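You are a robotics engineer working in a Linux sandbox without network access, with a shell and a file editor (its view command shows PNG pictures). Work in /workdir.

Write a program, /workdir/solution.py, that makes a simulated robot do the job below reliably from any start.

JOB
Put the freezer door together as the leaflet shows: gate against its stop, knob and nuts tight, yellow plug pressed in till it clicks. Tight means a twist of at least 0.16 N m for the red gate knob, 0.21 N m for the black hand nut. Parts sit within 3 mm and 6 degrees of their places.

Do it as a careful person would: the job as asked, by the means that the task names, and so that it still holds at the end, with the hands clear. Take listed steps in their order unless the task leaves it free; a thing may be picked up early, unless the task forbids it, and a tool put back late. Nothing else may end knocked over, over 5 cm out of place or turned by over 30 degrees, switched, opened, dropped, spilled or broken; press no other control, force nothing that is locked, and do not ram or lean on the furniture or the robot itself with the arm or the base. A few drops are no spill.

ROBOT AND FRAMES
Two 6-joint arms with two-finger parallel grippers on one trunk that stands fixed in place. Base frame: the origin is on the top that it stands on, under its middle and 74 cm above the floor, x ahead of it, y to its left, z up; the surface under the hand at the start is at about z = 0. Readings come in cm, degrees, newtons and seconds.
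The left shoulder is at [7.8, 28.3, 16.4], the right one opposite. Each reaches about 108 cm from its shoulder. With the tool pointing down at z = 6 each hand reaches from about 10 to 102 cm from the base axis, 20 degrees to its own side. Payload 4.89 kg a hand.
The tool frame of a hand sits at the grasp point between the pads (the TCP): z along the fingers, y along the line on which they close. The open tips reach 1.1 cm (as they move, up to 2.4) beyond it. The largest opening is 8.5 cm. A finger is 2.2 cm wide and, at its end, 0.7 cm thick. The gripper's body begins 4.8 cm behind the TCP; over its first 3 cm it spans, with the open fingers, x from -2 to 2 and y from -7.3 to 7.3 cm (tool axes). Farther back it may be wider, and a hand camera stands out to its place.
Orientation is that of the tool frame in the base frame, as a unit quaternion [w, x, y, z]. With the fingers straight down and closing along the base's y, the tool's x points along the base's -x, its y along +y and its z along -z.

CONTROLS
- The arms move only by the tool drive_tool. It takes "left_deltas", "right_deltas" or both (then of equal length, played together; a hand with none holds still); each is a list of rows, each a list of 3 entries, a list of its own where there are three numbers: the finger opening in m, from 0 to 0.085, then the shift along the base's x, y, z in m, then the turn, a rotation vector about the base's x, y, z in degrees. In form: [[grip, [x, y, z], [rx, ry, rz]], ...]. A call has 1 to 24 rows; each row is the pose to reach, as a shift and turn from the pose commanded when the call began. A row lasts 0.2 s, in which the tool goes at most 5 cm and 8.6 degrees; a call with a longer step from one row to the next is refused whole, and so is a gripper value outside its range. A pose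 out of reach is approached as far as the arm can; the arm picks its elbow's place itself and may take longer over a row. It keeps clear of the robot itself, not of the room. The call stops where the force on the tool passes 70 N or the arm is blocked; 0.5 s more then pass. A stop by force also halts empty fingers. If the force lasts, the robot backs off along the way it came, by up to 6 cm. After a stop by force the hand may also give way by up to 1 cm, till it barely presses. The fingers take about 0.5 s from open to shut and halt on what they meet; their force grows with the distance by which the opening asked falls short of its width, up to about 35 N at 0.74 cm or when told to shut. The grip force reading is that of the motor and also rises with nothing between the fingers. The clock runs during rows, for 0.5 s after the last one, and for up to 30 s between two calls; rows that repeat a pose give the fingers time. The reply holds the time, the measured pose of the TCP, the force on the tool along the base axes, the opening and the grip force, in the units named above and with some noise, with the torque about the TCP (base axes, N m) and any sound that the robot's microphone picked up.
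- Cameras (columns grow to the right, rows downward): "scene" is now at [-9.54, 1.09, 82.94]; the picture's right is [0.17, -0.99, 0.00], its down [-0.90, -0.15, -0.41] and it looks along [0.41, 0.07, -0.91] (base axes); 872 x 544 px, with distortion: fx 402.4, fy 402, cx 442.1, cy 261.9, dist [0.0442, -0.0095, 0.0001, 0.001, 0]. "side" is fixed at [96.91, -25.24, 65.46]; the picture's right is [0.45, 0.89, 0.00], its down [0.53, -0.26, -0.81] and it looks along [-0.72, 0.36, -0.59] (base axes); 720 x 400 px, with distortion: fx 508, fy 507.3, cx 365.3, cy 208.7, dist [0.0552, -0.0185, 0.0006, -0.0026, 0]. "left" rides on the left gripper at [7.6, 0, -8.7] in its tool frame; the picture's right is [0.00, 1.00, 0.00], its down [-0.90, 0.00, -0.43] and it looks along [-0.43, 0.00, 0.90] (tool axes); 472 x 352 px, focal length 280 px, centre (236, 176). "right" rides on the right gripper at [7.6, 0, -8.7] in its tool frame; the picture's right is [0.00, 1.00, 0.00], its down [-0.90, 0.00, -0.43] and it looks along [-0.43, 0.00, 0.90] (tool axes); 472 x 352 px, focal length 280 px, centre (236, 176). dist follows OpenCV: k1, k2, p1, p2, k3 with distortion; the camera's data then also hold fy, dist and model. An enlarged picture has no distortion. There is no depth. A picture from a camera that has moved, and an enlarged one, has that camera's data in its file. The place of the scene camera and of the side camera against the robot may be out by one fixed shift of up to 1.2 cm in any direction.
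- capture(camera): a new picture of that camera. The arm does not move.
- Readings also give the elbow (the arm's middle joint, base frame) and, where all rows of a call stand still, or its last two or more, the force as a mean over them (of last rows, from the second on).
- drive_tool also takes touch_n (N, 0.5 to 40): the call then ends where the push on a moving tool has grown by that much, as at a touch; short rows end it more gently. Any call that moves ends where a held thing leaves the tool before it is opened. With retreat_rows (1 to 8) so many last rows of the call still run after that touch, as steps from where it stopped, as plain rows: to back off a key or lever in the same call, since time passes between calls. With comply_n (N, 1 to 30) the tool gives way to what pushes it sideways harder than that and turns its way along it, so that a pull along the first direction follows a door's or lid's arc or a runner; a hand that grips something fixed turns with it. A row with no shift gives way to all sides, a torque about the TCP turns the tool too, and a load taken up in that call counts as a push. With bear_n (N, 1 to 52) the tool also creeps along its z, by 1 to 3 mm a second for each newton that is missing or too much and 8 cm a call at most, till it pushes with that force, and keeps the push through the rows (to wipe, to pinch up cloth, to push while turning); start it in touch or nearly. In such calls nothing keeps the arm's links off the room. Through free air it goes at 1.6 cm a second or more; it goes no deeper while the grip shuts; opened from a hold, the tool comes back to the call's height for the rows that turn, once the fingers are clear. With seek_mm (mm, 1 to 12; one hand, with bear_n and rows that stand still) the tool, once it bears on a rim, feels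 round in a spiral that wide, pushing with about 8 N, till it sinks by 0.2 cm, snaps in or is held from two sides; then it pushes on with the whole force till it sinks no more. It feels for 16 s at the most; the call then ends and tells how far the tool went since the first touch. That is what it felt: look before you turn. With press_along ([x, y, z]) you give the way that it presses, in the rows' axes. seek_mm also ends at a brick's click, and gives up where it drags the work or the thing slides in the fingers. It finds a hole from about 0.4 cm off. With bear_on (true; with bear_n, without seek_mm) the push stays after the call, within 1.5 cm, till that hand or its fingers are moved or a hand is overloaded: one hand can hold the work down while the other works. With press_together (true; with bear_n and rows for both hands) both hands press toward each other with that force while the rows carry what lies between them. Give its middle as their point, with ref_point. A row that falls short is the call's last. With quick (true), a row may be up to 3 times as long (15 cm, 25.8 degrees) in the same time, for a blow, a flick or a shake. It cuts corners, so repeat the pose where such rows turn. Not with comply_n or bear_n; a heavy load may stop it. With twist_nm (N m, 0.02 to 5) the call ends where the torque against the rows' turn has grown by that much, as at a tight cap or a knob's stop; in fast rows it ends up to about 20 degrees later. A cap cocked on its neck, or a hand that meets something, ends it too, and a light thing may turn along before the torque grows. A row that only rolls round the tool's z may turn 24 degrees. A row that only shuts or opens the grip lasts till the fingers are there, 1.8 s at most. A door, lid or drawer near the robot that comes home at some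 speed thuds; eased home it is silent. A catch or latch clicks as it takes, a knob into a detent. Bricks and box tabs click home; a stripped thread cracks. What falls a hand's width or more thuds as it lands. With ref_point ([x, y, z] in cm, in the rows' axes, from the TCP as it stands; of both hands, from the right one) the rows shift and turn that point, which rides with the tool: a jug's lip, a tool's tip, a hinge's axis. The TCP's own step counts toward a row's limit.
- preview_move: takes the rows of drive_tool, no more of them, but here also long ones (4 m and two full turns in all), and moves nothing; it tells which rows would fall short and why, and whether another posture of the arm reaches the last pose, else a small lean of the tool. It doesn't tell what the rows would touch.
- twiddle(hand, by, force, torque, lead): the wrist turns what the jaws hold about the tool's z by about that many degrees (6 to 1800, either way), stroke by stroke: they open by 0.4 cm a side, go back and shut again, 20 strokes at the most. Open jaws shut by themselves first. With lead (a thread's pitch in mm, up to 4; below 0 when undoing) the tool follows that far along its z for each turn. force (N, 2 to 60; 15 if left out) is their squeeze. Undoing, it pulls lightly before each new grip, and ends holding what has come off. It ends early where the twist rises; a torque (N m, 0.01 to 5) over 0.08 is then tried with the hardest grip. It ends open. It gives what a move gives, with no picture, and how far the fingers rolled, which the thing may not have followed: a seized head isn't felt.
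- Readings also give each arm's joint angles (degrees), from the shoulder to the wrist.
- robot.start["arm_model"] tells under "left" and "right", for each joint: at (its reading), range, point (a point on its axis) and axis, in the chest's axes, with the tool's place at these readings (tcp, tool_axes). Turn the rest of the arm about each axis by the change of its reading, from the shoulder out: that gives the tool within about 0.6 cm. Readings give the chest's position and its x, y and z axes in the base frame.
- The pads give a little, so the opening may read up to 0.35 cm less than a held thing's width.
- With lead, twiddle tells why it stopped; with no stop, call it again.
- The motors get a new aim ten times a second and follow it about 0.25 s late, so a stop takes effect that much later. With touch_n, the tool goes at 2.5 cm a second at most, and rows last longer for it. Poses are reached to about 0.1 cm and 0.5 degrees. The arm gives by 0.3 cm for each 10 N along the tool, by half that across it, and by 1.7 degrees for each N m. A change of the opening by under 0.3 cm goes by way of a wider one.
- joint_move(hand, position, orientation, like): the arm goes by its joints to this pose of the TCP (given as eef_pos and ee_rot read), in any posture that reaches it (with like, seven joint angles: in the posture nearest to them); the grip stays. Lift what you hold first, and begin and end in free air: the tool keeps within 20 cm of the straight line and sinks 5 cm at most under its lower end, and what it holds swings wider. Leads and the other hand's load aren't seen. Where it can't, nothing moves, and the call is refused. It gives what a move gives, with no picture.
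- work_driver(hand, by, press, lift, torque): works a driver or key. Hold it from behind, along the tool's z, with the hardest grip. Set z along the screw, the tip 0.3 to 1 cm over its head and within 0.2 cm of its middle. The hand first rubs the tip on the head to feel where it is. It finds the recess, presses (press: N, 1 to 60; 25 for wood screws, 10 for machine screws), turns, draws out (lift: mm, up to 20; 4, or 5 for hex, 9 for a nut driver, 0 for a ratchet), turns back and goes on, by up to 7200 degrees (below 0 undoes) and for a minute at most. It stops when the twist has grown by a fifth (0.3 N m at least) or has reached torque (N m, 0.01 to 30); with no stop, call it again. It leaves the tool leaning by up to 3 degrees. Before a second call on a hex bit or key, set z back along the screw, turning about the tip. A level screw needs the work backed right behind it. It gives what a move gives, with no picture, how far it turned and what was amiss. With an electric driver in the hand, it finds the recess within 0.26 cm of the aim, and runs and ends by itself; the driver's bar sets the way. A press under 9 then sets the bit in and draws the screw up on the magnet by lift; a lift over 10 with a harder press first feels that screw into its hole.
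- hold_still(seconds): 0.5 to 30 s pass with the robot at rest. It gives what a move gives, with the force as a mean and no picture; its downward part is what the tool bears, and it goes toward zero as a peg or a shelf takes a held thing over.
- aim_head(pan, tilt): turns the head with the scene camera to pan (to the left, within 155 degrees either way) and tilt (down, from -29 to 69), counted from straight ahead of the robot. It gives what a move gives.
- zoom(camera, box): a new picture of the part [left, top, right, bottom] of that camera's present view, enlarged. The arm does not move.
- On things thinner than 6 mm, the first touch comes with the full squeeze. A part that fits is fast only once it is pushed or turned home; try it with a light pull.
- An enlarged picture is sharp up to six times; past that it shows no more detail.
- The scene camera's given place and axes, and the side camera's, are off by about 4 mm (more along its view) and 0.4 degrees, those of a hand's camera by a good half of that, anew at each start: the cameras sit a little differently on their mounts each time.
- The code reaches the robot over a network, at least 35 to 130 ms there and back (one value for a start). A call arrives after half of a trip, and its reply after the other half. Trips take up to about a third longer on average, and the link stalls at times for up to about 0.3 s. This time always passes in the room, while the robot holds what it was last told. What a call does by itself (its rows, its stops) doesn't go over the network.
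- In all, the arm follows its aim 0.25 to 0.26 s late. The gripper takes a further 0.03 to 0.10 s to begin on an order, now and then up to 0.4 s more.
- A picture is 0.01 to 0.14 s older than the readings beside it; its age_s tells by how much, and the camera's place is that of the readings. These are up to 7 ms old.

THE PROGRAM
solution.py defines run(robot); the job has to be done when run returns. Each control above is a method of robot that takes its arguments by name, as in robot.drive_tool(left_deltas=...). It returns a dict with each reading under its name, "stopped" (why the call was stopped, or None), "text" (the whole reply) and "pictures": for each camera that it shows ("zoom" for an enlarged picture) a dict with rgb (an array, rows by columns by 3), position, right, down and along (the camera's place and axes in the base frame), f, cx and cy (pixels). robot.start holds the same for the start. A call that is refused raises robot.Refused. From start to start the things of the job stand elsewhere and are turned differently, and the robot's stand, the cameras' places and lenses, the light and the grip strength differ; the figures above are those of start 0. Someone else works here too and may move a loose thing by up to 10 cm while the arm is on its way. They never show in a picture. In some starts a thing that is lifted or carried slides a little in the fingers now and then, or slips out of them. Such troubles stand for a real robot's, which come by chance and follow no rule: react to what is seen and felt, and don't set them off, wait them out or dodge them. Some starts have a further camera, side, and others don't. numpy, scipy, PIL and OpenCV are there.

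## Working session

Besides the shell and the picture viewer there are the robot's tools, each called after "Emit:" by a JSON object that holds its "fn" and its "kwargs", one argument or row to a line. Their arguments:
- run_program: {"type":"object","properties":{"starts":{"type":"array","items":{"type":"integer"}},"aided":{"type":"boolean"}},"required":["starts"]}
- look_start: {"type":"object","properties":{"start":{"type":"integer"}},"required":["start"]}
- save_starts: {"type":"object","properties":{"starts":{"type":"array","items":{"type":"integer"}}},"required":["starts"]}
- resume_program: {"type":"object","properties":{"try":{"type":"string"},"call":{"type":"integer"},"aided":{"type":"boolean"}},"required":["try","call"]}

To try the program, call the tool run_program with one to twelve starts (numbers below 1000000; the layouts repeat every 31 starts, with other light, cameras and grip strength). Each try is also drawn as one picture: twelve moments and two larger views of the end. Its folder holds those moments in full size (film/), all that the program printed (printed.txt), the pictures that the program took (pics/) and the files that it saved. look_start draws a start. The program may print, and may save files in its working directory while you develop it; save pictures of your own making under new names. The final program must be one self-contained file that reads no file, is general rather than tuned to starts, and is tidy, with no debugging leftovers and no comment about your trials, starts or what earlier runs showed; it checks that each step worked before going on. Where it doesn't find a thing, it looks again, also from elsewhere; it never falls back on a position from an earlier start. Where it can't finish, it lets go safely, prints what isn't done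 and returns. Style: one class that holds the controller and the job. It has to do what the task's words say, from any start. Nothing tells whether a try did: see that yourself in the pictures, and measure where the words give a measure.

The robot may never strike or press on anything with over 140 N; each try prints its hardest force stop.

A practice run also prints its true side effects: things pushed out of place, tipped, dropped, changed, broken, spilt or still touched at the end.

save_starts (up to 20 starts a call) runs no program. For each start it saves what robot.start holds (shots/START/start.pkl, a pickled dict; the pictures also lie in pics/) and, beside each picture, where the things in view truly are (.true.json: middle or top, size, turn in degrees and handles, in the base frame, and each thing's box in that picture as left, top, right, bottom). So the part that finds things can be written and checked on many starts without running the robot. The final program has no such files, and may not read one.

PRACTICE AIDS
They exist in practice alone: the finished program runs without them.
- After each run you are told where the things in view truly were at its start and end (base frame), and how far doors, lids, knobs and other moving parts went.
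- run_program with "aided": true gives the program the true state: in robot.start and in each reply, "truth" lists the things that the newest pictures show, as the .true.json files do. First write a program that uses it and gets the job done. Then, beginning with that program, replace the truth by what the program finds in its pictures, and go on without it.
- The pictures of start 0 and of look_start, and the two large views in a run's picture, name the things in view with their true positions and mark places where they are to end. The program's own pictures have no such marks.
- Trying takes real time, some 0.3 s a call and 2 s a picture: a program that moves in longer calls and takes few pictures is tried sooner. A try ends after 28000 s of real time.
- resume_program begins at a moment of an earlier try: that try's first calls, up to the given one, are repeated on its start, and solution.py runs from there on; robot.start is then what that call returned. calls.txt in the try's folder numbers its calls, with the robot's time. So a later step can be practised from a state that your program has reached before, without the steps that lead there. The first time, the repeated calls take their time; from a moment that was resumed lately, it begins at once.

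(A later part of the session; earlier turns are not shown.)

```bash
cd /workdir; cat src/00_head.py src/04_arms.py src/05_shapes.py src/06_parts.py
```

```text
"""Assembles the freezer door as its leaflet shows. Lengths are in cm, angles in degrees, poses are 4 x 4."""
from itertools import islice, product
from types import SimpleNamespace as Record

import cv2
import numpy as np
from numpy.lib.stride_tricks import sliding_window_view
from numpy.linalg import inv, norm
from scipy.ndimage import gaussian_filter1d
from scipy.spatial.transform import Rotation

HANDS = ("left", "right")
OTHER = {"left": "right", "right": "left"}
SIDE = {"left": 1.0, "right": -1.0}
UP = np.array([0.0, 0.0, 1.0])

# The arms: base axis, shoulder height, link lengths, and the wrist's offsets.
BASE_X, BASE_Y, SHOULDER_Z = 6.0, 42.0, 16.4
UPPER_ARM, FOREARM, WRIST_OUT, WRIST_ASIDE, TOOL_LENGTH = 42.5, 39.2, 10.0, 13.4, 24.2
TOOL_DOWN = np.diag([-1.0, 1.0, -1.0])
MAX_ROLL = 155.0

# How far to either side the robot's own stand reaches, the room to leave toward a wall at the bench's end and toward
# the leaflet, and the height above which the fingers travel.
OWN_ROOM, WALL_ROOM, LEAFLET_ROOM, FREE_HEIGHT = 52.0, 4.5, 1.5, 9.5

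# How far the fingers open to let go of a part.
RELEASE = 0.8

# A hand camera's nominal pose (right, down, along, place) in the tool frame.
HAND_CAMERA = np.array([[0.0, -0.9026, -0.4305, 7.6], [1.0, 0.0, 0.0, 0.0], [0.0, -0.4305, 0.9026, -8.7], [0, 0, 0, 1]])

# The leaflet's board.
LEAFLET_HALF_WIDTH, LEAFLET_LENGTH, LEAFLET_SLOPE = 21.0, 30.0, 62.0


# ---------------------------------------------------------------------- poses

def spin(vector):
    return Rotation.from_rotvec(vector, degrees=True).as_matrix()


def rotvec(matrix):
    return Rotation.from_matrix(matrix).as_rotvec(degrees=True)


def about_z(angle):
    return spin(np.multiply.outer(angle, UP))


def wrap(angle, period=360.0):
    return (angle + period / 2) % period - period / 2


def unit(vector):
    return vector / np.maximum(norm(vector, axis=-1, keepdims=True), 1e-12)


def frame(position=(0.0, 0.0, 0.0), axes=np.eye(3)):
    pose = np.zeros(np.broadcast_shapes(np.shape(position)[:-1], np.shape(axes)[:-2]) + (4, 4))
    pose[..., :3, :3], pose[..., :3, 3], pose[..., 3, 3] = axes, position, 1.0
    return pose


def place(pose, points):
    return points @ pose[:3, :3].T + pose[:3, 3]


def raised(pose, height):
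    return frame(np.multiply.outer(height, UP)) @ pose


def distance(first, second):
    return norm((first - second)[:3, 3])


def angle_between(first, second):
    return norm(rotvec(first[:3, :3] @ second[:3, :3].T))


def yaw_of(pose):
    """The turn about the vertical, by the y axis, which stays level in a tool that leans."""
    return np.degrees(np.arctan2(-pose[0, 1], pose[1, 1]))


def tilt_of(pose):
    return np.degrees(np.arccos(np.clip(pose[2, 2], -1.0, 1.0)))


def tool_axes(yaw, lean=0.0):
    """The tool pointing down, its camera looking toward yaw; lean swings the fingers that way too."""
    return about_z(yaw) @ spin([0.0, -lean, 0.0]) @ TOOL_DOWN


def tip_reach(opening):
    """How far the fingertips reach beyond the TCP."""
    return 2.4 - 1.3 * (opening / 8.5) ** 2.5

# ---------------------------------------------------------------------- arms

def postures_of(hand, poses):
    """Tool poses as rows of (heading, wrist reach, wrist height, roll, lean x, lean y) about the arm's base."""
    wrist = poses[:, :3, 3] - TOOL_LENGTH * poses[:, :3, 2] - [BASE_X, BASE_Y * SIDE[hand], 0.0]
    radius = np.maximum(norm(wrist[:, :2], axis=1), WRIST_ASIDE + 1e-6)
    heading = np.degrees(np.arctan2(wrist[:, 1], wrist[:, 0]) + SIDE[hand] * np.arcsin(WRIST_ASIDE / radius))
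    local = about_z(-heading) @ poses[:, :3, :3]
    normal = np.cross(-UP, local[:, :, 2])
    lean = unit(normal) * np.degrees(np.arctan2(norm(normal, axis=1), -local[:, 2, 2]))[:, None]
    upright = spin(-lean) @ local
    roll = np.degrees(np.arctan2(-upright[:, 1, 0], -upright[:, 0, 0]))
    return np.c_[heading, np.sqrt(radius ** 2 - WRIST_ASIDE ** 2), wrist[:, 2], roll, lean[:, :2]]


def tool_poses(hand, postures):
    heading = about_z(postures[:, 0])
    axes = heading @ spin(np.c_[postures[:, 4:6], np.zeros(len(postures))]) @ about_z(postures[:, 3]) @ TOOL_DOWN
    wrist = (postures[:, 1:2] * heading[:, :, 0] - WRIST_ASIDE * SIDE[hand] * heading[:, :, 1]
             + postures[:, 2:3] * UP + [BASE_X, BASE_Y * SIDE[hand], 0.0])
    return frame(wrist + TOOL_LENGTH * axes[:, :, 2], axes)


def between(hand, first, last):
    """The postures from first to last, in steps that one row of a move can take."""
    poses = tool_poses(hand, first + np.linspace(0, 1, 9)[:, None] * (last - first))
    way = norm(np.diff(poses[:, :3, 3], axis=0), axis=1).max()
    turn = norm(rotvec(poses[1:, :3, :3] @ poses[:-1, :3, :3].transpose(0, 2, 1)), axis=1).max()
    count = int(np.ceil(max(8 * way / 4.4, 8 * turn / 7.8, abs(last[0] - first[0]) / 7.0, 1.0)))
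    return first + np.linspace(0, 1, count + 1)[1:, None] * (last - first)


def chain(start, end, radius, count):
    centres = start[:, None] + np.linspace(0, 1, count)[:, None] * (end - start)[:, None]
    return np.concatenate([centres, np.full(centres.shape[:2] + (1,), radius)], 2).astype(np.float32)


def arm_spheres(hand, postures, opening=5.0, overhang=(0.0, 0.0)):
    """Spheres (x, y, z, r) that cover the arm, by section, and which of the postures are in reach."""
    x, y, z, tcp = np.moveaxis(tool_poses(hand, postures)[:, :3], 2, 0)
    heading = about_z(postures[:, 0])
    ahead, aside = heading[:, :, 0], SIDE[hand] * heading[:, :, 1]
    foot = np.tile([BASE_X, BASE_Y * SIDE[hand], 0.0], (len(postures), 1))
    shoulder = foot + SHOULDER_Z * UP
    wrist3 = tcp - TOOL_LENGTH * z
    out = unit(SIDE[hand] * np.cross(z, aside))
    wrist2 = wrist3 - WRIST_OUT * out
    wrist1 = wrist2 + 12.7 * aside
    forward, rise = ((wrist1 - shoulder) * ahead).sum(1), wrist1[:, 2] - SHOULDER_Z
    span = np.hypot(forward, rise)
    bend = (UPPER_ARM ** 2 + span ** 2 - FOREARM ** 2) / (2 * UPPER_ARM * span)
    pitch = np.arctan2(rise, forward) + np.arccos(np.clip(bend, -1, 1))
    elbow = shoulder + UPPER_ARM * (np.cos(pitch)[:, None] * ahead + np.sin(pitch)[:, None] * UP)
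    reachable = ((span > 13.0) & (span < 81.0) & (postures[:, 1] > 8.0) & (np.abs(postures[:, 3]) <= MAX_ROLL)
                 & (np.abs(postures[:, 0]) < 165.0))
    tip, half = tcp + tip_reach(opening) * z, opening / 2
    sections = {
        "shoulder": [chain(foot, foot, 7.5, 1), chain(foot + 6 * UP, shoulder + 2 * UP, 6.0, 4),
                     chain(shoulder - 5 * aside, shoulder - 15.8 * aside, 6.0, 3)],
        "upper arm": [chain(shoulder - 13.8 * aside, elbow - 13.8 * aside, 5.1, 11)],
        "forearm": [chain(elbow - 14.7 * aside, elbow - 2.7 * aside, 5.6, 4), chain(elbow - 0.7 * aside, wrist1, 4.0, 11)],
        "wrist": [chain(wrist1 + 2 * aside, wrist2, 4.1, 5), chain(wrist2 - out, wrist3 + out, 4.1, 4)],
        "hand": [chain(wrist3 - 2 * z, tcp - 8.5 * z, 4.1, 6), chain(tcp - 4.5 * x - 11 * z, tcp - 4.5 * x - 8 * z, 1.8, 2),
                 chain(tcp + 7.6 * x - 9.3 * z, tcp + 4.5 * x - 12 * z, 2.0, 2),
                 *both(lambda s: chain(tcp + s * (5.2 + 0.1 * opening) * y - 9.5 * z,
                                       tip + s * (half + 1.7) * y - 5.6 * z, 1.6, 3))],
        "fingers": both(lambda s: chain(tip + s * (half + 0.5) * y - 3.5 * z, tip + s * (half + 0.3) * y - 1.1 * z, 1.1, 3)),
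        "load": [chain(tip + overhang[0] * x, tip + overhang[1] * x, 1.0, 4)],
    }
    return {name: np.concatenate(parts, 1) for name, parts in sections.items()}, reachable


def joined(sections, names=None):
    return np.concatenate([sections[name] for name in names or sections], 1)


def mast_spheres(pan):
    """Spheres that cover the head, its mast and the bracket that pans with it."""
    ahead = about_z(pan)[:, 0]
    spheres = [np.r_[2.5 * UP, 5.4], np.r_[-9.0 * ahead + 83.0 * UP, 8.0]]
    spheres += [np.r_[along * ahead + 10.5 * UP, 2.7] for along in np.linspace(-11.0, 5.0, 6)]
    spheres += [np.r_[-12.0 * t * ahead + (10.0 + 68.0 * t) * UP, 2.2] for t in np.linspace(0.05, 1.0, 18)]
    return np.array([spheres], np.float32)


def gap(first, second):
    """The least gap, for each posture, between two sets of spheres."""
    one, two = first[..., :3], second[..., :3]
    square = (one * one).sum(2)[:, :, None] + (two * two).sum(2)[:, None] - 2 * one @ two.transpose(0, 2, 1)
    return (np.sqrt(np.maximum(square, 0.0)) - first[:, :, None, 3] - second[:, None, :, 3]).min((1, 2))



# ---------------------------------------------------------------------- shapes

def solid(rings, spacing=0.25):
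    """The faces of a body given as a closed loop of rings, and points along their edges."""
    onward = np.roll(rings, -1, 0)
    corners = np.stack([rings, np.roll(rings, -1, 1), np.roll(onward, -1, 1), onward], 2)
    normals = unit(np.cross(corners[:, :, 2] - corners[:, :, 0], corners[:, :, 3] - corners[:, :, 1]))
    starts = np.concatenate([rings, rings]).reshape(-1, 3)
    spans = np.concatenate([corners[:, :, 1], onward]).reshape(-1, 3) - starts
    sides = np.concatenate([np.stack([normals, np.roll(normals, 1, axis)], 2) for axis in (0, 1)]).reshape(-1, 2, 3)
    counts = np.ceil(norm(spans, axis=1) / spacing - 0.2).astype(int)
    edge = np.repeat(np.arange(len(counts)), counts)
    share = (np.arange(len(edge)) - np.repeat(np.cumsum(counts) - counts, counts) + 0.5) / counts[edge]
    broad = norm(np.cross(corners[:, :, 2] - corners[:, :, 0], corners[:, :, 3] - corners[:, :, 1]), axis=2) > 0.01
    return starts[edge] + share[:, None] * spans[edge], unit(spans[edge]), sides[edge], corners[broad], normals[broad]


def turned(profile, at=(0.0, 0.0), count=24, lobes=0.0, spacing=0.25):
    """A body of revolution, from its (radius, height) profile; lobes flutes what lies beyond a radius of 1.2."""
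    radius, height = np.array(profile, float).T[:, :, None]
    angle = np.arange(count) * 2 * np.pi / count
    radius = np.maximum(radius, 0.001) - lobes * (radius > 1.2) * np.cos(6 * angle)
    return solid(np.stack([at[0] + radius * np.cos(angle), at[1] + radius * np.sin(angle), height + 0 * angle], 2), spacing)


def pin(x, y, radius, bottom, top, count=16):
    return turned([(0, bottom), (radius, bottom), (radius, top), (0, top)], (x, y), count)


def block(x0, x1, y0, y1, bottom, top, corner=0.0, slope=0.0, spacing=0.25):
    """A box, with rounded upright corners or with a top that falls along y."""
    angle = np.radians(np.arange(4)[:, None] * 90.0 + (np.linspace(0, 90, 5) if corner else [0.0]))
    x = (np.array([x1 - corner, x0 + corner, x0 + corner, x1 - corner])[:, None] + corner * np.cos(angle)).ravel()
    y = (np.array([y1 - corner, y1 - corner, y0 + corner, y0 + corner])[:, None] + corner * np.sin(angle)).ravel()
    lower, upper = np.c_[x, y, bottom + 0 * x], np.c_[x, y, top - slope * (y - y0)]
    inner = [ring.mean(0) + 0.001 * (ring - ring.mean(0)) for ring in (lower, upper)]
    return solid(np.array([inner[0], lower, upper, inner[1]]), spacing)


def shape(*solids, pose=np.eye(4)):
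    """Joins solids. cloud holds all of their points, points only those that can show as an edge."""
    points, tangents, sides, corners, normals = (np.concatenate(part) @ pose[:3, :3].T for part in zip(*solids))
    points, corners = points + pose[:3, 3], corners + pose[:3, 3]
    evenness = (sides[:, 0] * sides[:, 1]).sum(1)
    bent, sharp = evenness < 0.9995, evenness < 0.6
    middle = (points.min(0) + points.max(0)) / 2
    return Record(cloud=points, points=points[bent], tangents=tangents[bent], sides=sides[bent], sharp=sharp[bent],
                  skin=points[~sharp], skin_normals=sides[~sharp, 0], corners=corners, normals=normals,
                  middle=middle, radius=norm(points - middle, axis=1).max())


def both(make):
    return [make(side) for side in (1.0, -1.0)]


def strip(side, inner, outer, *rest, **options):
    return block(*sorted([side * inner, side * outer]), *rest, **options)


# The plate's frame has its origin on the bench under the disc's middle; the lugs point along -x, the filler along +y.
STUD_X, PORT_Y, FILLER_Y, PIN_X, PIN_Y, GATE_Y, KNOB_Y = 5.3, -4.8, 8.2, 3.5, -9.8, -3.5, 3.2
PLATE_TOP = 1.7

SHAPES = {
    "plate": shape(turned([(0, 1.69), (12.0, 1.69), (12.0, 1.7), (0, 1.7)], count=120, spacing=0.7),
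                   pin(0, PORT_Y, 2.72, 1.69, 1.75, 32), pin(0, FILLER_Y, 1.82, 1.69, 1.75, 32),
                   *both(lambda s: block(-14.31, -11.6, 4.5 * s - 1.1, 4.5 * s + 1.1, 1.65, 1.66, corner=0.7)),
                   *both(lambda s: pin(-13.2, 4.5 * s, 0.35, 1.69, 1.75, 10)),
                   *both(lambda s: strip(s, 2.97, 3.56, -8.0, 3.0, 3.12, 3.13, spacing=1.0)),
                   *both(lambda s: strip(s, 1.52, 2.97, -1.2, 3.0, 2.55, 2.56, spacing=0.7)),
                   block(-1.2, 1.2, -8.4, -8.1, 3.09, 3.1, spacing=0.7),
                   *both(lambda s: pin(STUD_X * s, PORT_Y, 0.38, 3.2, 8.0, 10)),
                   *both(lambda s: pin(PIN_X * s, PIN_Y, 0.29, 3.04, 3.05, 8))),
    "leaflet": shape(block(0.0, LEAFLET_LENGTH, -LEAFLET_HALF_WIDTH, LEAFLET_HALF_WIDTH, -0.01, 0.0, spacing=1.0),
                     pose=frame(axes=spin([0.0, -LEAFLET_SLOPE, 0.0]))),
    "seal": shape(turned([(2.03, 0), (2.63, 0), (2.63, 1.57), (2.03, 1.57)], count=36)),
    "gate": shape(block(-2.9, 2.9, -4.6, 4.6, 0.0, 0.57, corner=0.35), block(-1.6, 1.6, 2.1, 4.3, 0.5, 2.58),
                  pin(0, KNOB_Y, 0.28, 2.5, 3.6, 12)),
    "knob": shape(turned([(0.3, 0), (1.05, 0), (1.46, 0.9), (1.46, 1.95), (1.07, 2.75), (0.8, 2.9), (0, 2.9), (0, 1), (0.3, 1)])),
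    "bar": shape(block(-6.58, 6.58, -1.09, 1.09, 0.0, 1.2, corner=0.8), *both(lambda s: pin(STUD_X * s, 0, 0.476, -0.05, 1.25))),
    "spring": shape(turned([(0.49, 0), (0.71, 0), (0.71, 1.95), (0.49, 1.95)], count=20)),
    "nut": shape(turned([(0.435, 0), (0.75, 0), (0.75, 0.6), (1.525, 0.6), (1.525, 1.72), (0.435, 1.78)], count=36, lobes=0.08)),
    "chute": shape(block(-4.41, 4.41, -0.9, 0.9, 0.0, 0.59, corner=0.6), block(-2.4, 2.4, -0.9, -0.6, 0.5, 4.97),
                   *both(lambda s: strip(s, 2.1, 2.4, -0.6, 0.9, 0.5, 4.9, slope=0.73)),
                   *both(lambda s: pin(PIN_X * s, 0, 0.36, -0.05, 0.64, 12))),
    "neck": shape(turned([(1.5, 0), (1.75, 0), (1.75, 0.63), (2.14, 0.63), (2.14, 4.83), (1.92, 4.83), (1.92, 1.0), (1.5, 0.9)],
                         count=36)),
    "plug": shape(turned([(0, 0), (1.6, 0), (1.85, 0.7), (2.4, 0.7), (2.4, 1.07), (0.9, 1.07), (0.9, 2.62), (0, 2.65)], count=36)),
}


def hand_boxes(opening):
    """Boxes (low and high corner, tool frame) over the hand's +y half: pad, backing, knuckle, palm, wrist, camera."""
    tip, half = tip_reach(opening), opening / 2
    return np.array([[[-1.1, half, tip - 3.8], [1.1, half + 0.7, tip]],
                     [[-1.1, half, tip - 4.4], [1.1, half + 1.4, tip - 0.7]],
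                     [[-1.8, half + 0.1, tip - 6.5], [1.8, half + 3.1, tip - 4.2]],
                     [[-2.0, 0.0, -8.5], [2.0, 6.2 + 0.13 * opening, -4.8]],
                     [[-6.3, 0.0, -24.0], [4.1, 6.5, -7.5]],
                     [[2.0, 0.0, -14.0], [9.6, 2.2, -7.3]]])


def hand_gap(tool, opening, points):
    """The least distance from these points to the hand."""
    local = place(inv(tool), points)
    local = np.c_[local[:, 0], np.abs(local[:, 1]), local[:, 2]][norm(local, axis=1) < 16.0]
    boxes = hand_boxes(opening)[:, :, None]
    beyond = np.maximum(boxes[:, 0] - local, local - boxes[:, 1])
    return (norm(np.maximum(beyond, 0.0), axis=2) + np.minimum(beyond.max(2), 0.0)).min(initial=9.0)


def outline(body, eye):
    """Which of a shape's edge points show as edges from the eye, both in the shape's frame."""
    facing = np.einsum("ijk,ik->ij", body.sides, eye - body.points) > 0
    edges = np.flatnonzero((facing[:, 0] != facing[:, 1]) | (body.sharp & facing[:, 0]))
    front = (body.normals * (eye - body.corners[:, 0])).sum(1) > 0
    rays, normals = body.corners[front] - eye, body.normals[front]
    sight = body.points[edges] - eye
    covered = (sight @ np.cross(rays, np.roll(rays, -1, 1)).transpose(1, 2, 0) < 0).all(0)
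    behind = sight @ normals.T - (rays[:, 0] * normals).sum(1) < -0.03
    return edges[~(covered & behind).any(1)]


# ---------------------------------------------------------------------- parts

def holds(spots, yaws, width, tip, room=1.4):
    """Ways to grip an upright part: about which points, at which yaws, across what width, and the fingertips' height."""
    return [Record(spot=np.array(spot, float), yaw=yaw, width=width, opening=width + room, tip=tip)
            for spot, yaw in product(spots, yaws)]


def hold_pose(hold, lean=0.0):
    """The tool's pose in the part's frame."""
    axes, slant = tool_axes(hold.yaw, lean), np.radians(lean)
    height = hold.tip + tip_reach(hold.width) * np.cos(slant) + 1.1 * abs(np.sin(slant))
    return frame(hold.spot - axes[:, 2] * (height - hold.spot[2]) / np.cos(slant), axes)


# The doubt about a pose, as three shifts and three turns: of a thing that stands level, of one between the fingers
# (along the tool's axes), and of a hand's camera on its mount.
LEVEL = (2.0, 2.0, 0.0, 0.0, 0.0, 8.0)
IN_FINGERS = (0.3, 0.02, 0.3, 0.3, 8.0, 0.3)
MOUNT_DOUBT = (0.4, 0.4, 0.4, 0.5, 0.5, 0.5)

LEANS = (0.0, 20.0, -20.0, 35.0, -35.0, 45.0, -45.0)
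SEARCH_ORDER = ("seal", "plug", "knob", "nut", "neck", "gate", "bar", "chute", "spring")

AROUND = np.arange(0.0, 360.0, 30.0)

# period: the turn after which a part looks the same (0 if round); turns: those that it may be seated with;
# holds: the grips that it is seated with; shifts: further grips, good only for moving it on the bench.
PARTS = {
    "plate": Record(colour="plain", period=360.0),
    "seal": Record(colour="red", tilts=(0, 90), period=0.0, turns=AROUND, shifts=holds([(0, 0, 1.0)], AROUND, 5.26, 0.4),
                   holds=[hold for yaw in AROUND
                          for hold in holds([about_z(yaw) @ [0, 2.22, 1.4]], [yaw, yaw + 180], 0.9, 0.92)]),
    "gate": Record(colour="plain", tilts=(0,), period=360.0, turns=[0.0], holds=holds([(0, KNOB_Y, 1.8)], [90, 270], 3.2, 0.85),
                   shifts=holds([(0, KNOB_Y, 1.8)], [0, 180], 2.2, 0.85) + holds([(0, -2.5, 0.4)], [90, 270], 5.8, 0.15)),
    "knob": Record(colour="red", tilts=(0, 90, 180), period=0.0, turns=AROUND, holds=holds([(0, 0, 1.45)], AROUND, 2.9, 0.45), shifts=[]),
    "bar": Record(colour="plain", tilts=(0,), period=180.0, turns=[0.0, 180.0], holds=holds([(0, 0, 0.9)], [0, 180], 2.2, 0.6),
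                  shifts=holds([(-3.5, 0, 0.8), (3.5, 0, 0.8)], [0, 180], 2.2, 0.25)),
    "spring": Record(colour="plain", tilts=(0, 90), period=0.0, turns=AROUND, holds=holds([(0, 0, 1.2)], AROUND, 1.44, 0.45), shifts=[]),
    "nut": Record(colour="plain", tilts=(0, 37, 90, 180), period=60.0, turns=AROUND, holds=holds([(0, 0, 1.2)], AROUND, 3.15, 0.45), shifts=[]),
    "chute": Record(colour="plain", tilts=(0, 90, -90), period=360.0, turns=[0.0], holds=holds([(0, -0.75, 3.6)], [0, 180], 0.3, 2.2),
                    shifts=holds([(0, -0.3, 3.2)], [90, 270], 4.8, 1.9)),
    "neck": Record(colour="plain", tilts=(0, 90, 180), period=0.0, turns=AROUND, holds=holds([(0, 0, 3.0)], AROUND, 4.26, 1.6), shifts=[]),
    "plug": Record(colour="yellow", tilts=(0, 134), period=0.0, turns=AROUND, holds=holds([(0, 0, 2.0)], AROUND, 1.78, 1.3), shifts=[]),
}


def step(name, kind, seat, entry, release, short=0.0, twist=0.0):
    """seat: where the part's bottom ends in the plate's frame; entry and release: its heights at first touch and when let go."""
    return Record(name=name, kind=kind, seat=frame(seat), entry=entry, release=release, short=short, twist=twist)


STEPS = [step("seal", "seal", (0, PORT_Y, 1.0), 1.7, 1.0),
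         step("gate", "gate", (0, GATE_Y, 2.6), 3.13, 2.6, short=0.3),
         step("knob", "knob", (0, GATE_Y + KNOB_Y, 5.2), 6.2, 5.82, twist=0.16),
         step("bar", "bar", (0, PORT_Y, 3.24), 8.0, 3.6),
         step("first spring", "spring", (STUD_X, PORT_Y, 4.43), 8.0, 4.43),
         step("second spring", "spring", (-STUD_X, PORT_Y, 4.43), 8.0, 4.43),
         step("first nut", "nut", (STUD_X, PORT_Y, 6.4), 8.0, 7.17, twist=0.21),
         step("second nut", "nut", (-STUD_X, PORT_Y, 6.4), 8.0, 7.17, twist=0.21),
         step("chute", "chute", (0, PIN_Y, 1.7), 3.1, 1.7),
         step("neck", "neck", (0, FILLER_Y, 1.05), 1.7, 1.05),
         step("plug", "plug", (0, FILLER_Y, 5.21), 5.88, 5.21)]
```

```bash
cd /workdir; cat src/07_pictures.py
```

```text
# ---------------------------------------------------------------------- pictures

def new_picture(rgb, pose, f, centre):
    """blocked marks the pixels that show the robot, something that is known already, or nothing."""
    return Record(rgb=rgb, pose=pose, f=f, centre=centre, blocked=np.zeros(rgb.shape[:2], np.uint8))


def camera_pose(shot):
    return frame(shot["position"], np.array([shot["right"], shot["down"], shot["along"]]).T)


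def project(picture, points):
    seen = place(inv(picture.pose), points)
    return picture.centre + picture.f * seen[..., :2] / np.maximum(seen[..., 2:], 1.0)


def ground(picture, pixels, height):
    """Where the rays through these pixels meet a level plane."""
    rays = np.c_[(pixels - picture.centre) / picture.f, np.ones(len(pixels))] @ picture.pose[:3, :3].T
    eye = picture.pose[:3, 3]
    return eye + rays * (height - eye[2]) / np.minimum(rays[:, 2:], -1e-3)


def sample(image, pixels, outside=0):
    pixels = np.clip(pixels, -9.0, 9000.0).astype(np.float32)
    return cv2.remap(image, pixels[..., 0], pixels[..., 1], cv2.INTER_LINEAR, borderValue=outside)


def cover(picture, points):
    """Marks the hull of these points as blocked."""
    points = points[place(inv(picture.pose), points)[:, 2] > 1.5]
    if len(points) > 2:
        hull = cv2.convexHull(np.clip(project(picture, points), -20000, 20000).round().astype(np.int32))
        cv2.fillConvexPoly(picture.blocked, hull, 255)


def cover_spheres(picture, spheres):
    ball = unit(np.array([way for way in product((-1.0, 0.0, 1.0), repeat=3) if any(way)]))
    for sphere in spheres:
        if norm(sphere[:3] - picture.pose[:3, 3]) > 2.0 * sphere[3] + 4.0:
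            cover(picture, sphere[:3] + 1.15 * sphere[3] * ball)


def without(picture, things, margin=0.15):
    """A copy of the picture in which these things are blocked."""
    picture = Record(**{**vars(picture), "blocked": picture.blocked.copy()})
    for thing in things:
        body = SHAPES[thing.kind]
        cover(picture, place(thing.pose, body.cloud + margin * unit(body.cloud - body.middle)))
    return picture


def without_edges(picture, things):
    """A copy of the picture in which only the edges of these things are blocked."""
    picture = without(picture, [])
    for thing in things:
        for pixel in edge_pixels(picture, SHAPES[thing.kind], thing.pose)[1].round().astype(int).tolist():
            cv2.circle(picture.blocked, pixel, 2, 255, -1)
    return picture


def tone(rgb):
    return np.log(rgb.astype(np.float32) + 10.0)


def mat_tone(picture):
    """The colour of the mat, which is the bluest thing in view."""
    tones = tone(picture.rgb[::6, ::6][picture.blocked[::6, ::6] == 0])
    warmth = tones[:, 0] - tones[:, 2]
    return np.median(tones[warmth <= np.percentile(warmth, 20)], 0)


def ramp(value, low, high):
    return np.clip((value - low) / (high - low), 0.0, 1.0)


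def colours(rgb, mat):
    """How much each pixel looks like the mat, or like a red, a yellow or a plain part."""
    red, green, blue = np.moveaxis(tone(rgb) - mat, -1, 0)
    maps = {"red": ramp(red - green, 0.6, 0.9), "yellow": ramp(green - blue, 0.6, 0.9), "mat": ramp(red - blue, 0.32, 0.14)}
    maps["plain"] = (1.0 - maps["mat"]) * (1.0 - np.maximum(maps["red"], maps["yellow"]))
    return maps


def crop(picture, middle, radius, half):
    """What lies within a radius of a point, as a square picture that reaches half so many pixels from its middle."""
    seen = place(inv(picture.pose), middle)
    span = int(np.clip(2 * radius * picture.f * norm(seen) / max(seen[2], 1.0) ** 2, 8, 1500))
    corner, scale = np.round(project(picture, middle) - span / 2), 2 * half / span
    rgb, blocked = (cv2.resize(cv2.warpAffine(image, np.c_[np.eye(2), -corner], (span, span), borderValue=outside),
                               (2 * half, 2 * half), interpolation=cv2.INTER_AREA if scale < 1 else cv2.INTER_LINEAR)
                    for image, outside in ((picture.rgb, 0), (picture.blocked, 255)))
    return Record(rgb=rgb, blocked=blocked, pose=picture.pose, f=picture.f * scale,
                  centre=(picture.centre - corner + 0.5) * scale - 0.5)


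def evidence(picture, mat, colour):
    """Maps of how well each pixel fits an edge in eight directions, a part's colour, and the mat."""
    tones = cv2.GaussianBlur(tone(picture.rgb), (0, 0), 0.6)
    dx, dy = cv2.Sobel(tones, -1, 1, 0, scale=0.125), cv2.Sobel(tones, -1, 0, 1, scale=0.125)
    total = (dx * dx + dy * dy).sum(2) + 0.03 ** 2
    maps = [(((dx * np.cos(angle) + dy * np.sin(angle)) ** 2).sum(2) / total) ** 3 for angle in np.arange(8) * np.pi / 8]
    shades = colours(picture.rgb, mat)
    unseen = np.array([0.35] * 8 + [0.5, 0.7])[:, None, None]
    return np.where(picture.blocked > 0, unseen, maps + [shades[colour], shades["mat"]]).astype(np.float32)


def edge_pixels(picture, body, pose):
    """A shape's visible edge points, their pixels, and the edges' normals in the picture."""
    index = outline(body, place(inv(pose), picture.pose[:3, 3]))
    pixels = project(picture, place(pose, body.points[index]))
    along = unit(project(picture, place(pose, body.points[index] + 0.01 * body.tangents[index])) - pixels)
    return body.points[index], pixels, along[:, ::-1] * [1.0, -1.0]


def template(picture, body, pose):
    """Where a shape puts edges, colour and bare mat in a picture, each as rows of (map, y, x).

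    Only faces that look upward count for colour, since upright steel mirrors the mat.
    """
    _, pixels, normals = edge_pixels(picture, body, pose)
    direction = np.round(np.arctan2(normals[:, 1], normals[:, 0]) * 8 / np.pi) % 8
    corners, facing = place(pose, body.corners), body.normals @ pose[:3, :3].T
    front = np.flatnonzero(((corners[:, 0] - picture.pose[:3, 3]) * facing).sum(1) < 0)
    front = front[np.argsort(corners[front, :, 2].max(1) + corners[front, :, 2].mean(1))]
    label = np.zeros(picture.blocked.shape, np.uint8)
    for face, upward in zip((project(picture, corners[front]) * 16).astype(np.int32), (facing[front, 2] > 0.4).tolist()):
        cv2.fillConvexPoly(label, face, 1 + upward, shift=4)
    away = cv2.distanceTransform((label == 0).astype(np.uint8), cv2.DIST_L2, 3)
    groups = [np.c_[direction, np.clip(pixels[:, ::-1].round(), 0, len(label) - 1)].astype(int),
              np.insert(np.argwhere(label == (2 if (label == 2).any() else label.max())), 0, 8, 1),
              np.insert(np.argwhere((away > 1.5) & (away < 5.0)), 0, 9, 1)]
    return [group[np.linspace(0, len(group) - 1, min(len(group), 150)).astype(int)] for group in groups]


def scorer(picture, kind, middle, shifts, detail, on_mat):
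    """A function that rates a pose of a part near this middle, for each of these shifts, by what the picture shows."""
    body = SHAPES[kind]
    step = body.radius / detail
    slack = int(np.ceil(norm(shifts, axis=1).max() / step))
    view = crop(picture, middle, 1.25 * body.radius + slack * step, int(1.25 * detail) + slack)
    maps = np.pad(evidence(view, picture.mat, PARTS[kind].colour), ((0, 0), (slack, slack), (slack, slack)), "edge")
    moved = np.clip(project(view, middle + shifts) - project(view, middle), -slack, slack).round().astype(int)[:, ::-1] + slack
    low, high = moved.min(0), moved.max(0) + 1
    windows = sliding_window_view(maps[:, low[0]:, low[1]:], high - low, (1, 2))

    def rate(pose):
        groups = template(view, body, pose)[:3 if on_mat else 2]
        if not all(len(group) for group in groups):
            return np.zeros(len(shifts))
        means = [windows[tuple(group.T)].mean(0) ** power for group, power in zip(groups, (1.0, 0.5, 1.0))]
        return np.prod(means, 0)[tuple((moved - low).T)]

    return rate


def match(pictures, kind, poses, reach, detail=22, rise=0.0):
    """Tries a part in poses with one middle, shifted by up to reach over the bench and up to rise above or below.

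    Gives the best score and pose. Without a rise, the part is taken to lie on the mat.
    """
    step = SHAPES[kind].radius / detail
    counts = np.ceil(np.array([reach, reach, rise / 2]) / step).astype(int)
    shifts = (np.indices(2 * counts + 1).reshape(3, -1).T - counts) * step * [1.0, 1.0, 2.0]
    shifts = shifts[norm(shifts[:, :2], axis=1) <= reach + step]
    scorers = [scorer(picture, kind, place(poses[0], SHAPES[kind].middle), shifts, detail, not rise) for picture in pictures]
    best = Record(kind=kind, score=0.0, pose=poses[0])
    for pose in poses:
        scores = np.mean([rate(pose) for rate in scorers], 0)
        if scores.max() > best.score:
            best = Record(kind=kind, score=float(scores.max()), pose=frame(shifts[scores.argmax()]) @ pose)
    return best


def nearest_edges(picture, pixels, normals, reach):
    """For each pixel, the offset along its normal to a clear edge within reach, and whether there is one."""
    offsets = np.linspace(-1.0, 1.0, 41) * (reach + 2.0)
    grid = (pixels[:, None, None] + offsets[:, None, None] * normals[:, None, None]
            + np.linspace(-2.0, 2.0, 3)[:, None] * (normals[:, ::-1] * [1.0, -1.0])[:, None, None]).reshape(len(pixels), -1, 2)
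    profile = np.sqrt(sample(picture.rgb, grid).astype(np.float32) + 20.0).reshape(len(pixels), -1, 3, 3).mean(2)
    pitch = offsets[1] - offsets[0]
    slope = gaussian_filter1d(profile, max(0.8, reach / 8) / pitch, 1, order=1, mode="nearest") / pitch
    strength = np.abs(slope[..., 0] - slope[..., 2]) + 0.5 * norm(slope, axis=2)
    peaks = (strength[:, 1:-1] >= strength[:, :-2]) & (strength[:, 1:-1] >= strength[:, 2:])
    best = (peaks * np.sqrt(strength[:, 1:-1]) * np.exp(-0.7 * (offsets[1:-1] / reach) ** 2)).argmax(1) + 1
    before, top, after = (strength[np.arange(len(best)), best + shift] for shift in (-1, 0, 1))
    found = offsets[best] + pitch * np.clip((before - after) / (2 * (before - 2 * top + after) - 1e-9), -1.0, 1.0)
    free = sample(picture.blocked, grid[:, 1::6], 255).max(1) == 0
    return found, free & (top * max(0.8, reach / 8) > 0.08) & (np.abs(found) < reach), free


def nudge(change):
    return frame(change[:3], spin(change[3:]))


def fit(pictures, kind, pose, freedom, reaches=(0.5, 0.25, 0.12, 0.07), mount_freedom=np.zeros(6)):
    """Fits a shape's edges to the pictures.

    freedom is the doubt about its pose (three shifts, three turns) along the base's axes, and mount_freedom that about
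    the camera's. Gives the pose, the camera's correction, and the shares of the edges that are in view and that agree.
    """
    body, doubt, change = SHAPES[kind], np.r_[freedom, mount_freedom], np.zeros(12)
    pivot, fitted = frame(place(pose, body.middle)), pose
    for reach in np.repeat(reaches, 2):
        slopes, errors, visible = [], [], []
        for picture in pictures:
            picture = Record(**{**vars(picture), "pose": picture.pose @ nudge(change[6:])})
            points, pixels, normals = edge_pixels(picture, body, fitted)
            seen = place(inv(picture.pose) @ fitted, points)
            scale = picture.f / norm(place(inv(picture.pose), pivot[:3, 3]))
            offsets, good, free = nearest_edges(picture, pixels, normals, max(reach * scale, 1.8))
            pull = np.c_[normals, -(normals * seen[:, :2]).sum(1) / seen[:, 2]] * picture.f / seen[:, 2:] / scale
            outer, arm = pull @ picture.pose[:3, :3].T, place(fitted, points) - pivot[:3, 3]
            slopes.append(np.c_[outer, np.radians(np.cross(arm, outer)), -pull, -np.radians(np.cross(seen, pull))][good] * doubt)
            errors.append(offsets[good] / scale)
            visible.append(free)
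        slopes, errors, visible = np.vstack(slopes), np.concatenate(errors), np.concatenate(visible)
        spread, step = max(0.45 * reach, 0.8 / scale), np.zeros(12)
        for _ in range(4):
            weights = 0.3 / (spread ** 2 + (errors - slopes @ step) ** 2) ** 2 * spread ** 2
            step = np.linalg.solve((slopes.T * weights) @ slopes + np.eye(12),
                                   (slopes.T * weights) @ errors - change / np.maximum(doubt, 1e-9))
        change = change + step * doubt
        fitted = pivot @ nudge(change[:6]) @ inv(pivot) @ pose
    agree = (np.abs(errors - slopes @ step) < max(0.05, 1.0 / scale)).sum() / max(visible.sum(), 1)
    return Record(kind=kind, pose=fitted, mount=nudge(change[6:]), seen=visible.mean(), agree=agree)


def turned_about(pose, kind, turns):
    """A part's pose, turned about its middle by each of these rotations."""
    middle = place(pose, SHAPES[kind].middle)
    return frame(middle, turns) @ frame(-middle) @ pose


def like(pose, kind, other):
    """Of the poses in which a part looks the same, the one that is turned most like another."""
    relative, period = inv(pose) @ other, PARTS[kind].period
    turn = yaw_of(relative) * (tilt_of(relative) < 20.0)
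    return pose @ frame(axes=about_z(turn - wrap(turn, period) if period else turn))


def bottom_of(kind, pose):
    return place(pose, SHAPES[kind].cloud)[:, 2].min()


def resting(kind, tilt):
    """A part's pose on the bench when it has tipped over so far about its x axis."""
    pose = frame(axes=spin([tilt, 0.0, 0.0]))
    return raised(pose, -bottom_of(kind, pose)) if tilt else pose


def yaws(kind, tilt, step):
    """The turns about the vertical, in such steps, that make a part with this tilt look different."""
    return about_z(np.arange(0.0, 360.0 if tilt % 180.0 else max(PARTS[kind].period, 1.0), step))


def cell_size(kind):
    return np.clip(1.2 * SHAPES[kind].radius, 3.0, 10.0)


def inside(points, low, high):
    return ((points[..., :2] > low) & (points[..., :2] < high)).all(-1)


def seeds(picture, kind, height, low, high):
    """Places at this height, between two corners, where there is enough of a part's colour for it to be there."""
    body, thin = SHAPES[kind], max(int(picture.f / picture.pose[2, 3] / 6), 1)
    shade = colours(picture.rgb[::thin, ::thin], picture.mat)[PARTS[kind].colour] * (picture.blocked[::thin, ::thin] == 0)
    points = ground(picture, np.argwhere(shade > 0.5)[:, ::-1] * thin, height)
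    points = points[inside(points, low, high)]
    _, cell, counts = np.unique(np.floor(points[:, :2] / cell_size(kind)), axis=0, return_inverse=True, return_counts=True)
    middles = np.stack([np.bincount(cell.ravel(), along) / counts for along in points.T], 1)
    areas = counts * (thin * norm(middles - picture.pose[:3, 3], axis=1) / picture.f) ** 2
    return middles[areas > 0.05 * body.radius ** 2]


def distinct(guesses, count):
    """The best of these guesses, no two of them at the same place."""
    kept = []
    for guess in sorted(guesses, key=lambda guess: -guess.score):
        if all(norm(middle_of(guess) - middle_of(other)) > 0.6 * SHAPES[guess.kind].radius for other in kept):
            kept.append(guess)
    return kept[:count]


def middle_of(part):
    return place(part.pose, SHAPES[part.kind].middle)


def settle(picture, guess, tilt):
    """A guess at a part on the bench, refined and rated anew."""
    kind, radius = guess.kind, SHAPES[guess.kind].radius
    pose = match([picture], kind, turned_about(guess.pose, kind, yaws(kind, tilt, 6.0)), 0.25 * radius, 26).pose
    pixel = norm(middle_of(guess) - picture.pose[:3, 3]) / picture.f
    pose = fit([picture], kind, pose, LEVEL, np.maximum(np.sqrt(radius) * np.array([0.2, 0.1, 0.05]), 1.5 * pixel)).pose
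    return Record(kind=kind, pose=pose, score=match([picture], kind, [pose], 0.0, 36).score * (0.9 if tilt else 1.0))


def candidates(picture, kind, low, high, tilts=(0.0,)):
    """The likeliest poses of a part on the bench between two corners, the best first."""
    found = []
    for tilt in tilts:
        rest = Record(kind=kind, pose=resting(kind, tilt))
        rough = [match([picture], kind, turned_about(frame(seed - middle_of(rest)) @ rest.pose, kind, yaws(kind, tilt, 15.0)),
                       0.9 * cell_size(kind) + 1.0, 14) for seed in seeds(picture, kind, middle_of(rest)[2], low, high)]
        rough = [guess for guess in rough if inside(middle_of(guess), low, high)]
        found += [settle(picture, guess, tilt) for guess in distinct(rough, 6)]
    return distinct(found, 6)


def polish(pictures, kind, pose):
    """Shakes a rough pose, ever more finely, into what several pictures show."""
    radius, random = SHAPES[kind].radius, np.random.default_rng(0)
    for spread, detail in ((22.0, 12), (13.0, 16), (8.0, 20), (4.0, 24)):
        turns = spin(np.vstack([np.zeros(3), spread * random.normal(size=(60, 3))]))
        pose = match(pictures, kind, turned_about(pose, kind, turns), 3.0 * radius / detail, detail, 4.0 * radius / detail).pose
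    pose = fit(pictures, kind, pose, (0.5, 0.5, 0.5, 8.0, 8.0, 8.0), (0.3, 0.2, 0.12)).pose
    return match(pictures, kind, [pose], 0.0, 28, 0.01)


def on_plate(pictures, kind, plate):
    """The likeliest poses of a part that has fallen on the plate and lies there anyhow, the best first."""
    body, is_round = SHAPES[kind], PARTS[kind].period < 90.0
    tilts = np.arange(0.0, 181.0, 30.0) if is_round else np.add.outer(PARTS[kind].tilts, [-25.0, 0.0, 25.0]).ravel()
    turns = np.concatenate([yaws(kind, tilt, 24.0 if is_round else 15.0) @ spin([tilt, 0.0, 0.0]) for tilt in tilts])
    cells = [np.array([x, y, 3.6]) for x, y in product(np.arange(-12.0, 13.0, 6.0), repeat=2) if np.hypot(x, y) < 15.0]
    rough = [match(pictures, kind, turned_about(frame(place(plate, cell) - body.middle), kind, turns), 4.3, 12, 2.2)
             for cell in cells]
    flips = [np.eye(3), spin([180.0, 0.0, 0.0])][:1 + is_round]
    return distinct([polish(pictures, kind, turned_about(guess.pose, kind, guess.pose[:3, :3] @ flip @ guess.pose[:3, :3].T))
                     for guess in distinct(rough, 5) for flip in flips], 5)


def mat_lookup(picture):
    """A function that tells for points in space how much the picture shows mat there, or NaN if it can't be seen."""
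    shown = np.pad(np.where(picture.blocked > 0, np.nan, colours(picture.rgb, picture.mat)["mat"]), 1, constant_values=np.nan)
    return lambda points: shown[tuple(np.moveaxis(
        np.clip(project(picture, points)[..., ::-1] + 1.5, 0, np.array(shown.shape) - 1).astype(int), -1, 0))]


def find_leaflet(pictures):
    """The pose of the leaflet, which faces the robot: the mat ends along its foot and the lower parts of its sides."""
    lookups, best = [mat_lookup(picture) for picture in pictures], np.array([20.0, 0.0, 0.0])
    rim = [(0.0, y, -1.0, 0.0) for y in np.linspace(-18.0, 18.0, 8)]
    rim += [(x, side * LEAFLET_HALF_WIDTH, 0.0, side) for side, x in product((1.0, -1.0), np.linspace(3.0, 12.0, 6))]
    rim, outward = np.moveaxis(np.array(rim).reshape(-1, 2, 2) @ spin([0.0, -LEAFLET_SLOPE, 0.0])[:, :2].T, 1, 0)
    for counts, pitch in (((17, 17, 22), 3.0), ((5, 5, 5), 1.0), ((5, 5, 5), 0.4)):
        grid = best + np.array(list(product(*(range(-count, count + 1) for count in counts)))) * pitch * [1.0, 1.0, 2.7]
        grid = grid[np.abs(wrap(grid[:, 2] - np.degrees(np.arctan2(grid[:, 1], grid[:, 0])))) < 75.0]
        scores = 0.0
        for on_mat in lookups:
            outer, inner, deep = (on_mat((rim + way * outward) @ about_z(-grid[:, 2]) + grid[:, None] * [1, 1, 0])
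                                  for way in (1.2 * pitch, -1.2 * pitch, -10.0))
            scores = scores + (np.nan_to_num(outer - inner) - np.nan_to_num(deep)).mean(1)
        best = grid[scores.argmax()]
    return frame(best * [1, 1, 0], about_z(best[2]))


def bench_ends(picture):
    """How far the bench reaches to the right and to the left."""
    x, y = np.meshgrid(np.arange(10.0, 50.0), np.arange(OWN_ROOM - 4.0, 90.0), indexing="ij")
    on_mat, ends = mat_lookup(picture), []
    for side in (-1.0, 1.0):
        shown = on_mat(np.stack([x, side * y, 0.0 * x], 2))
        bench = (shown > 0.5).sum(0) > np.maximum((shown < 0.5).sum(0), 3)
        ends.append(side * max(y[0, np.argmin(np.r_[bench[:-1], False])], OWN_ROOM))
    return np.array(ends)
```

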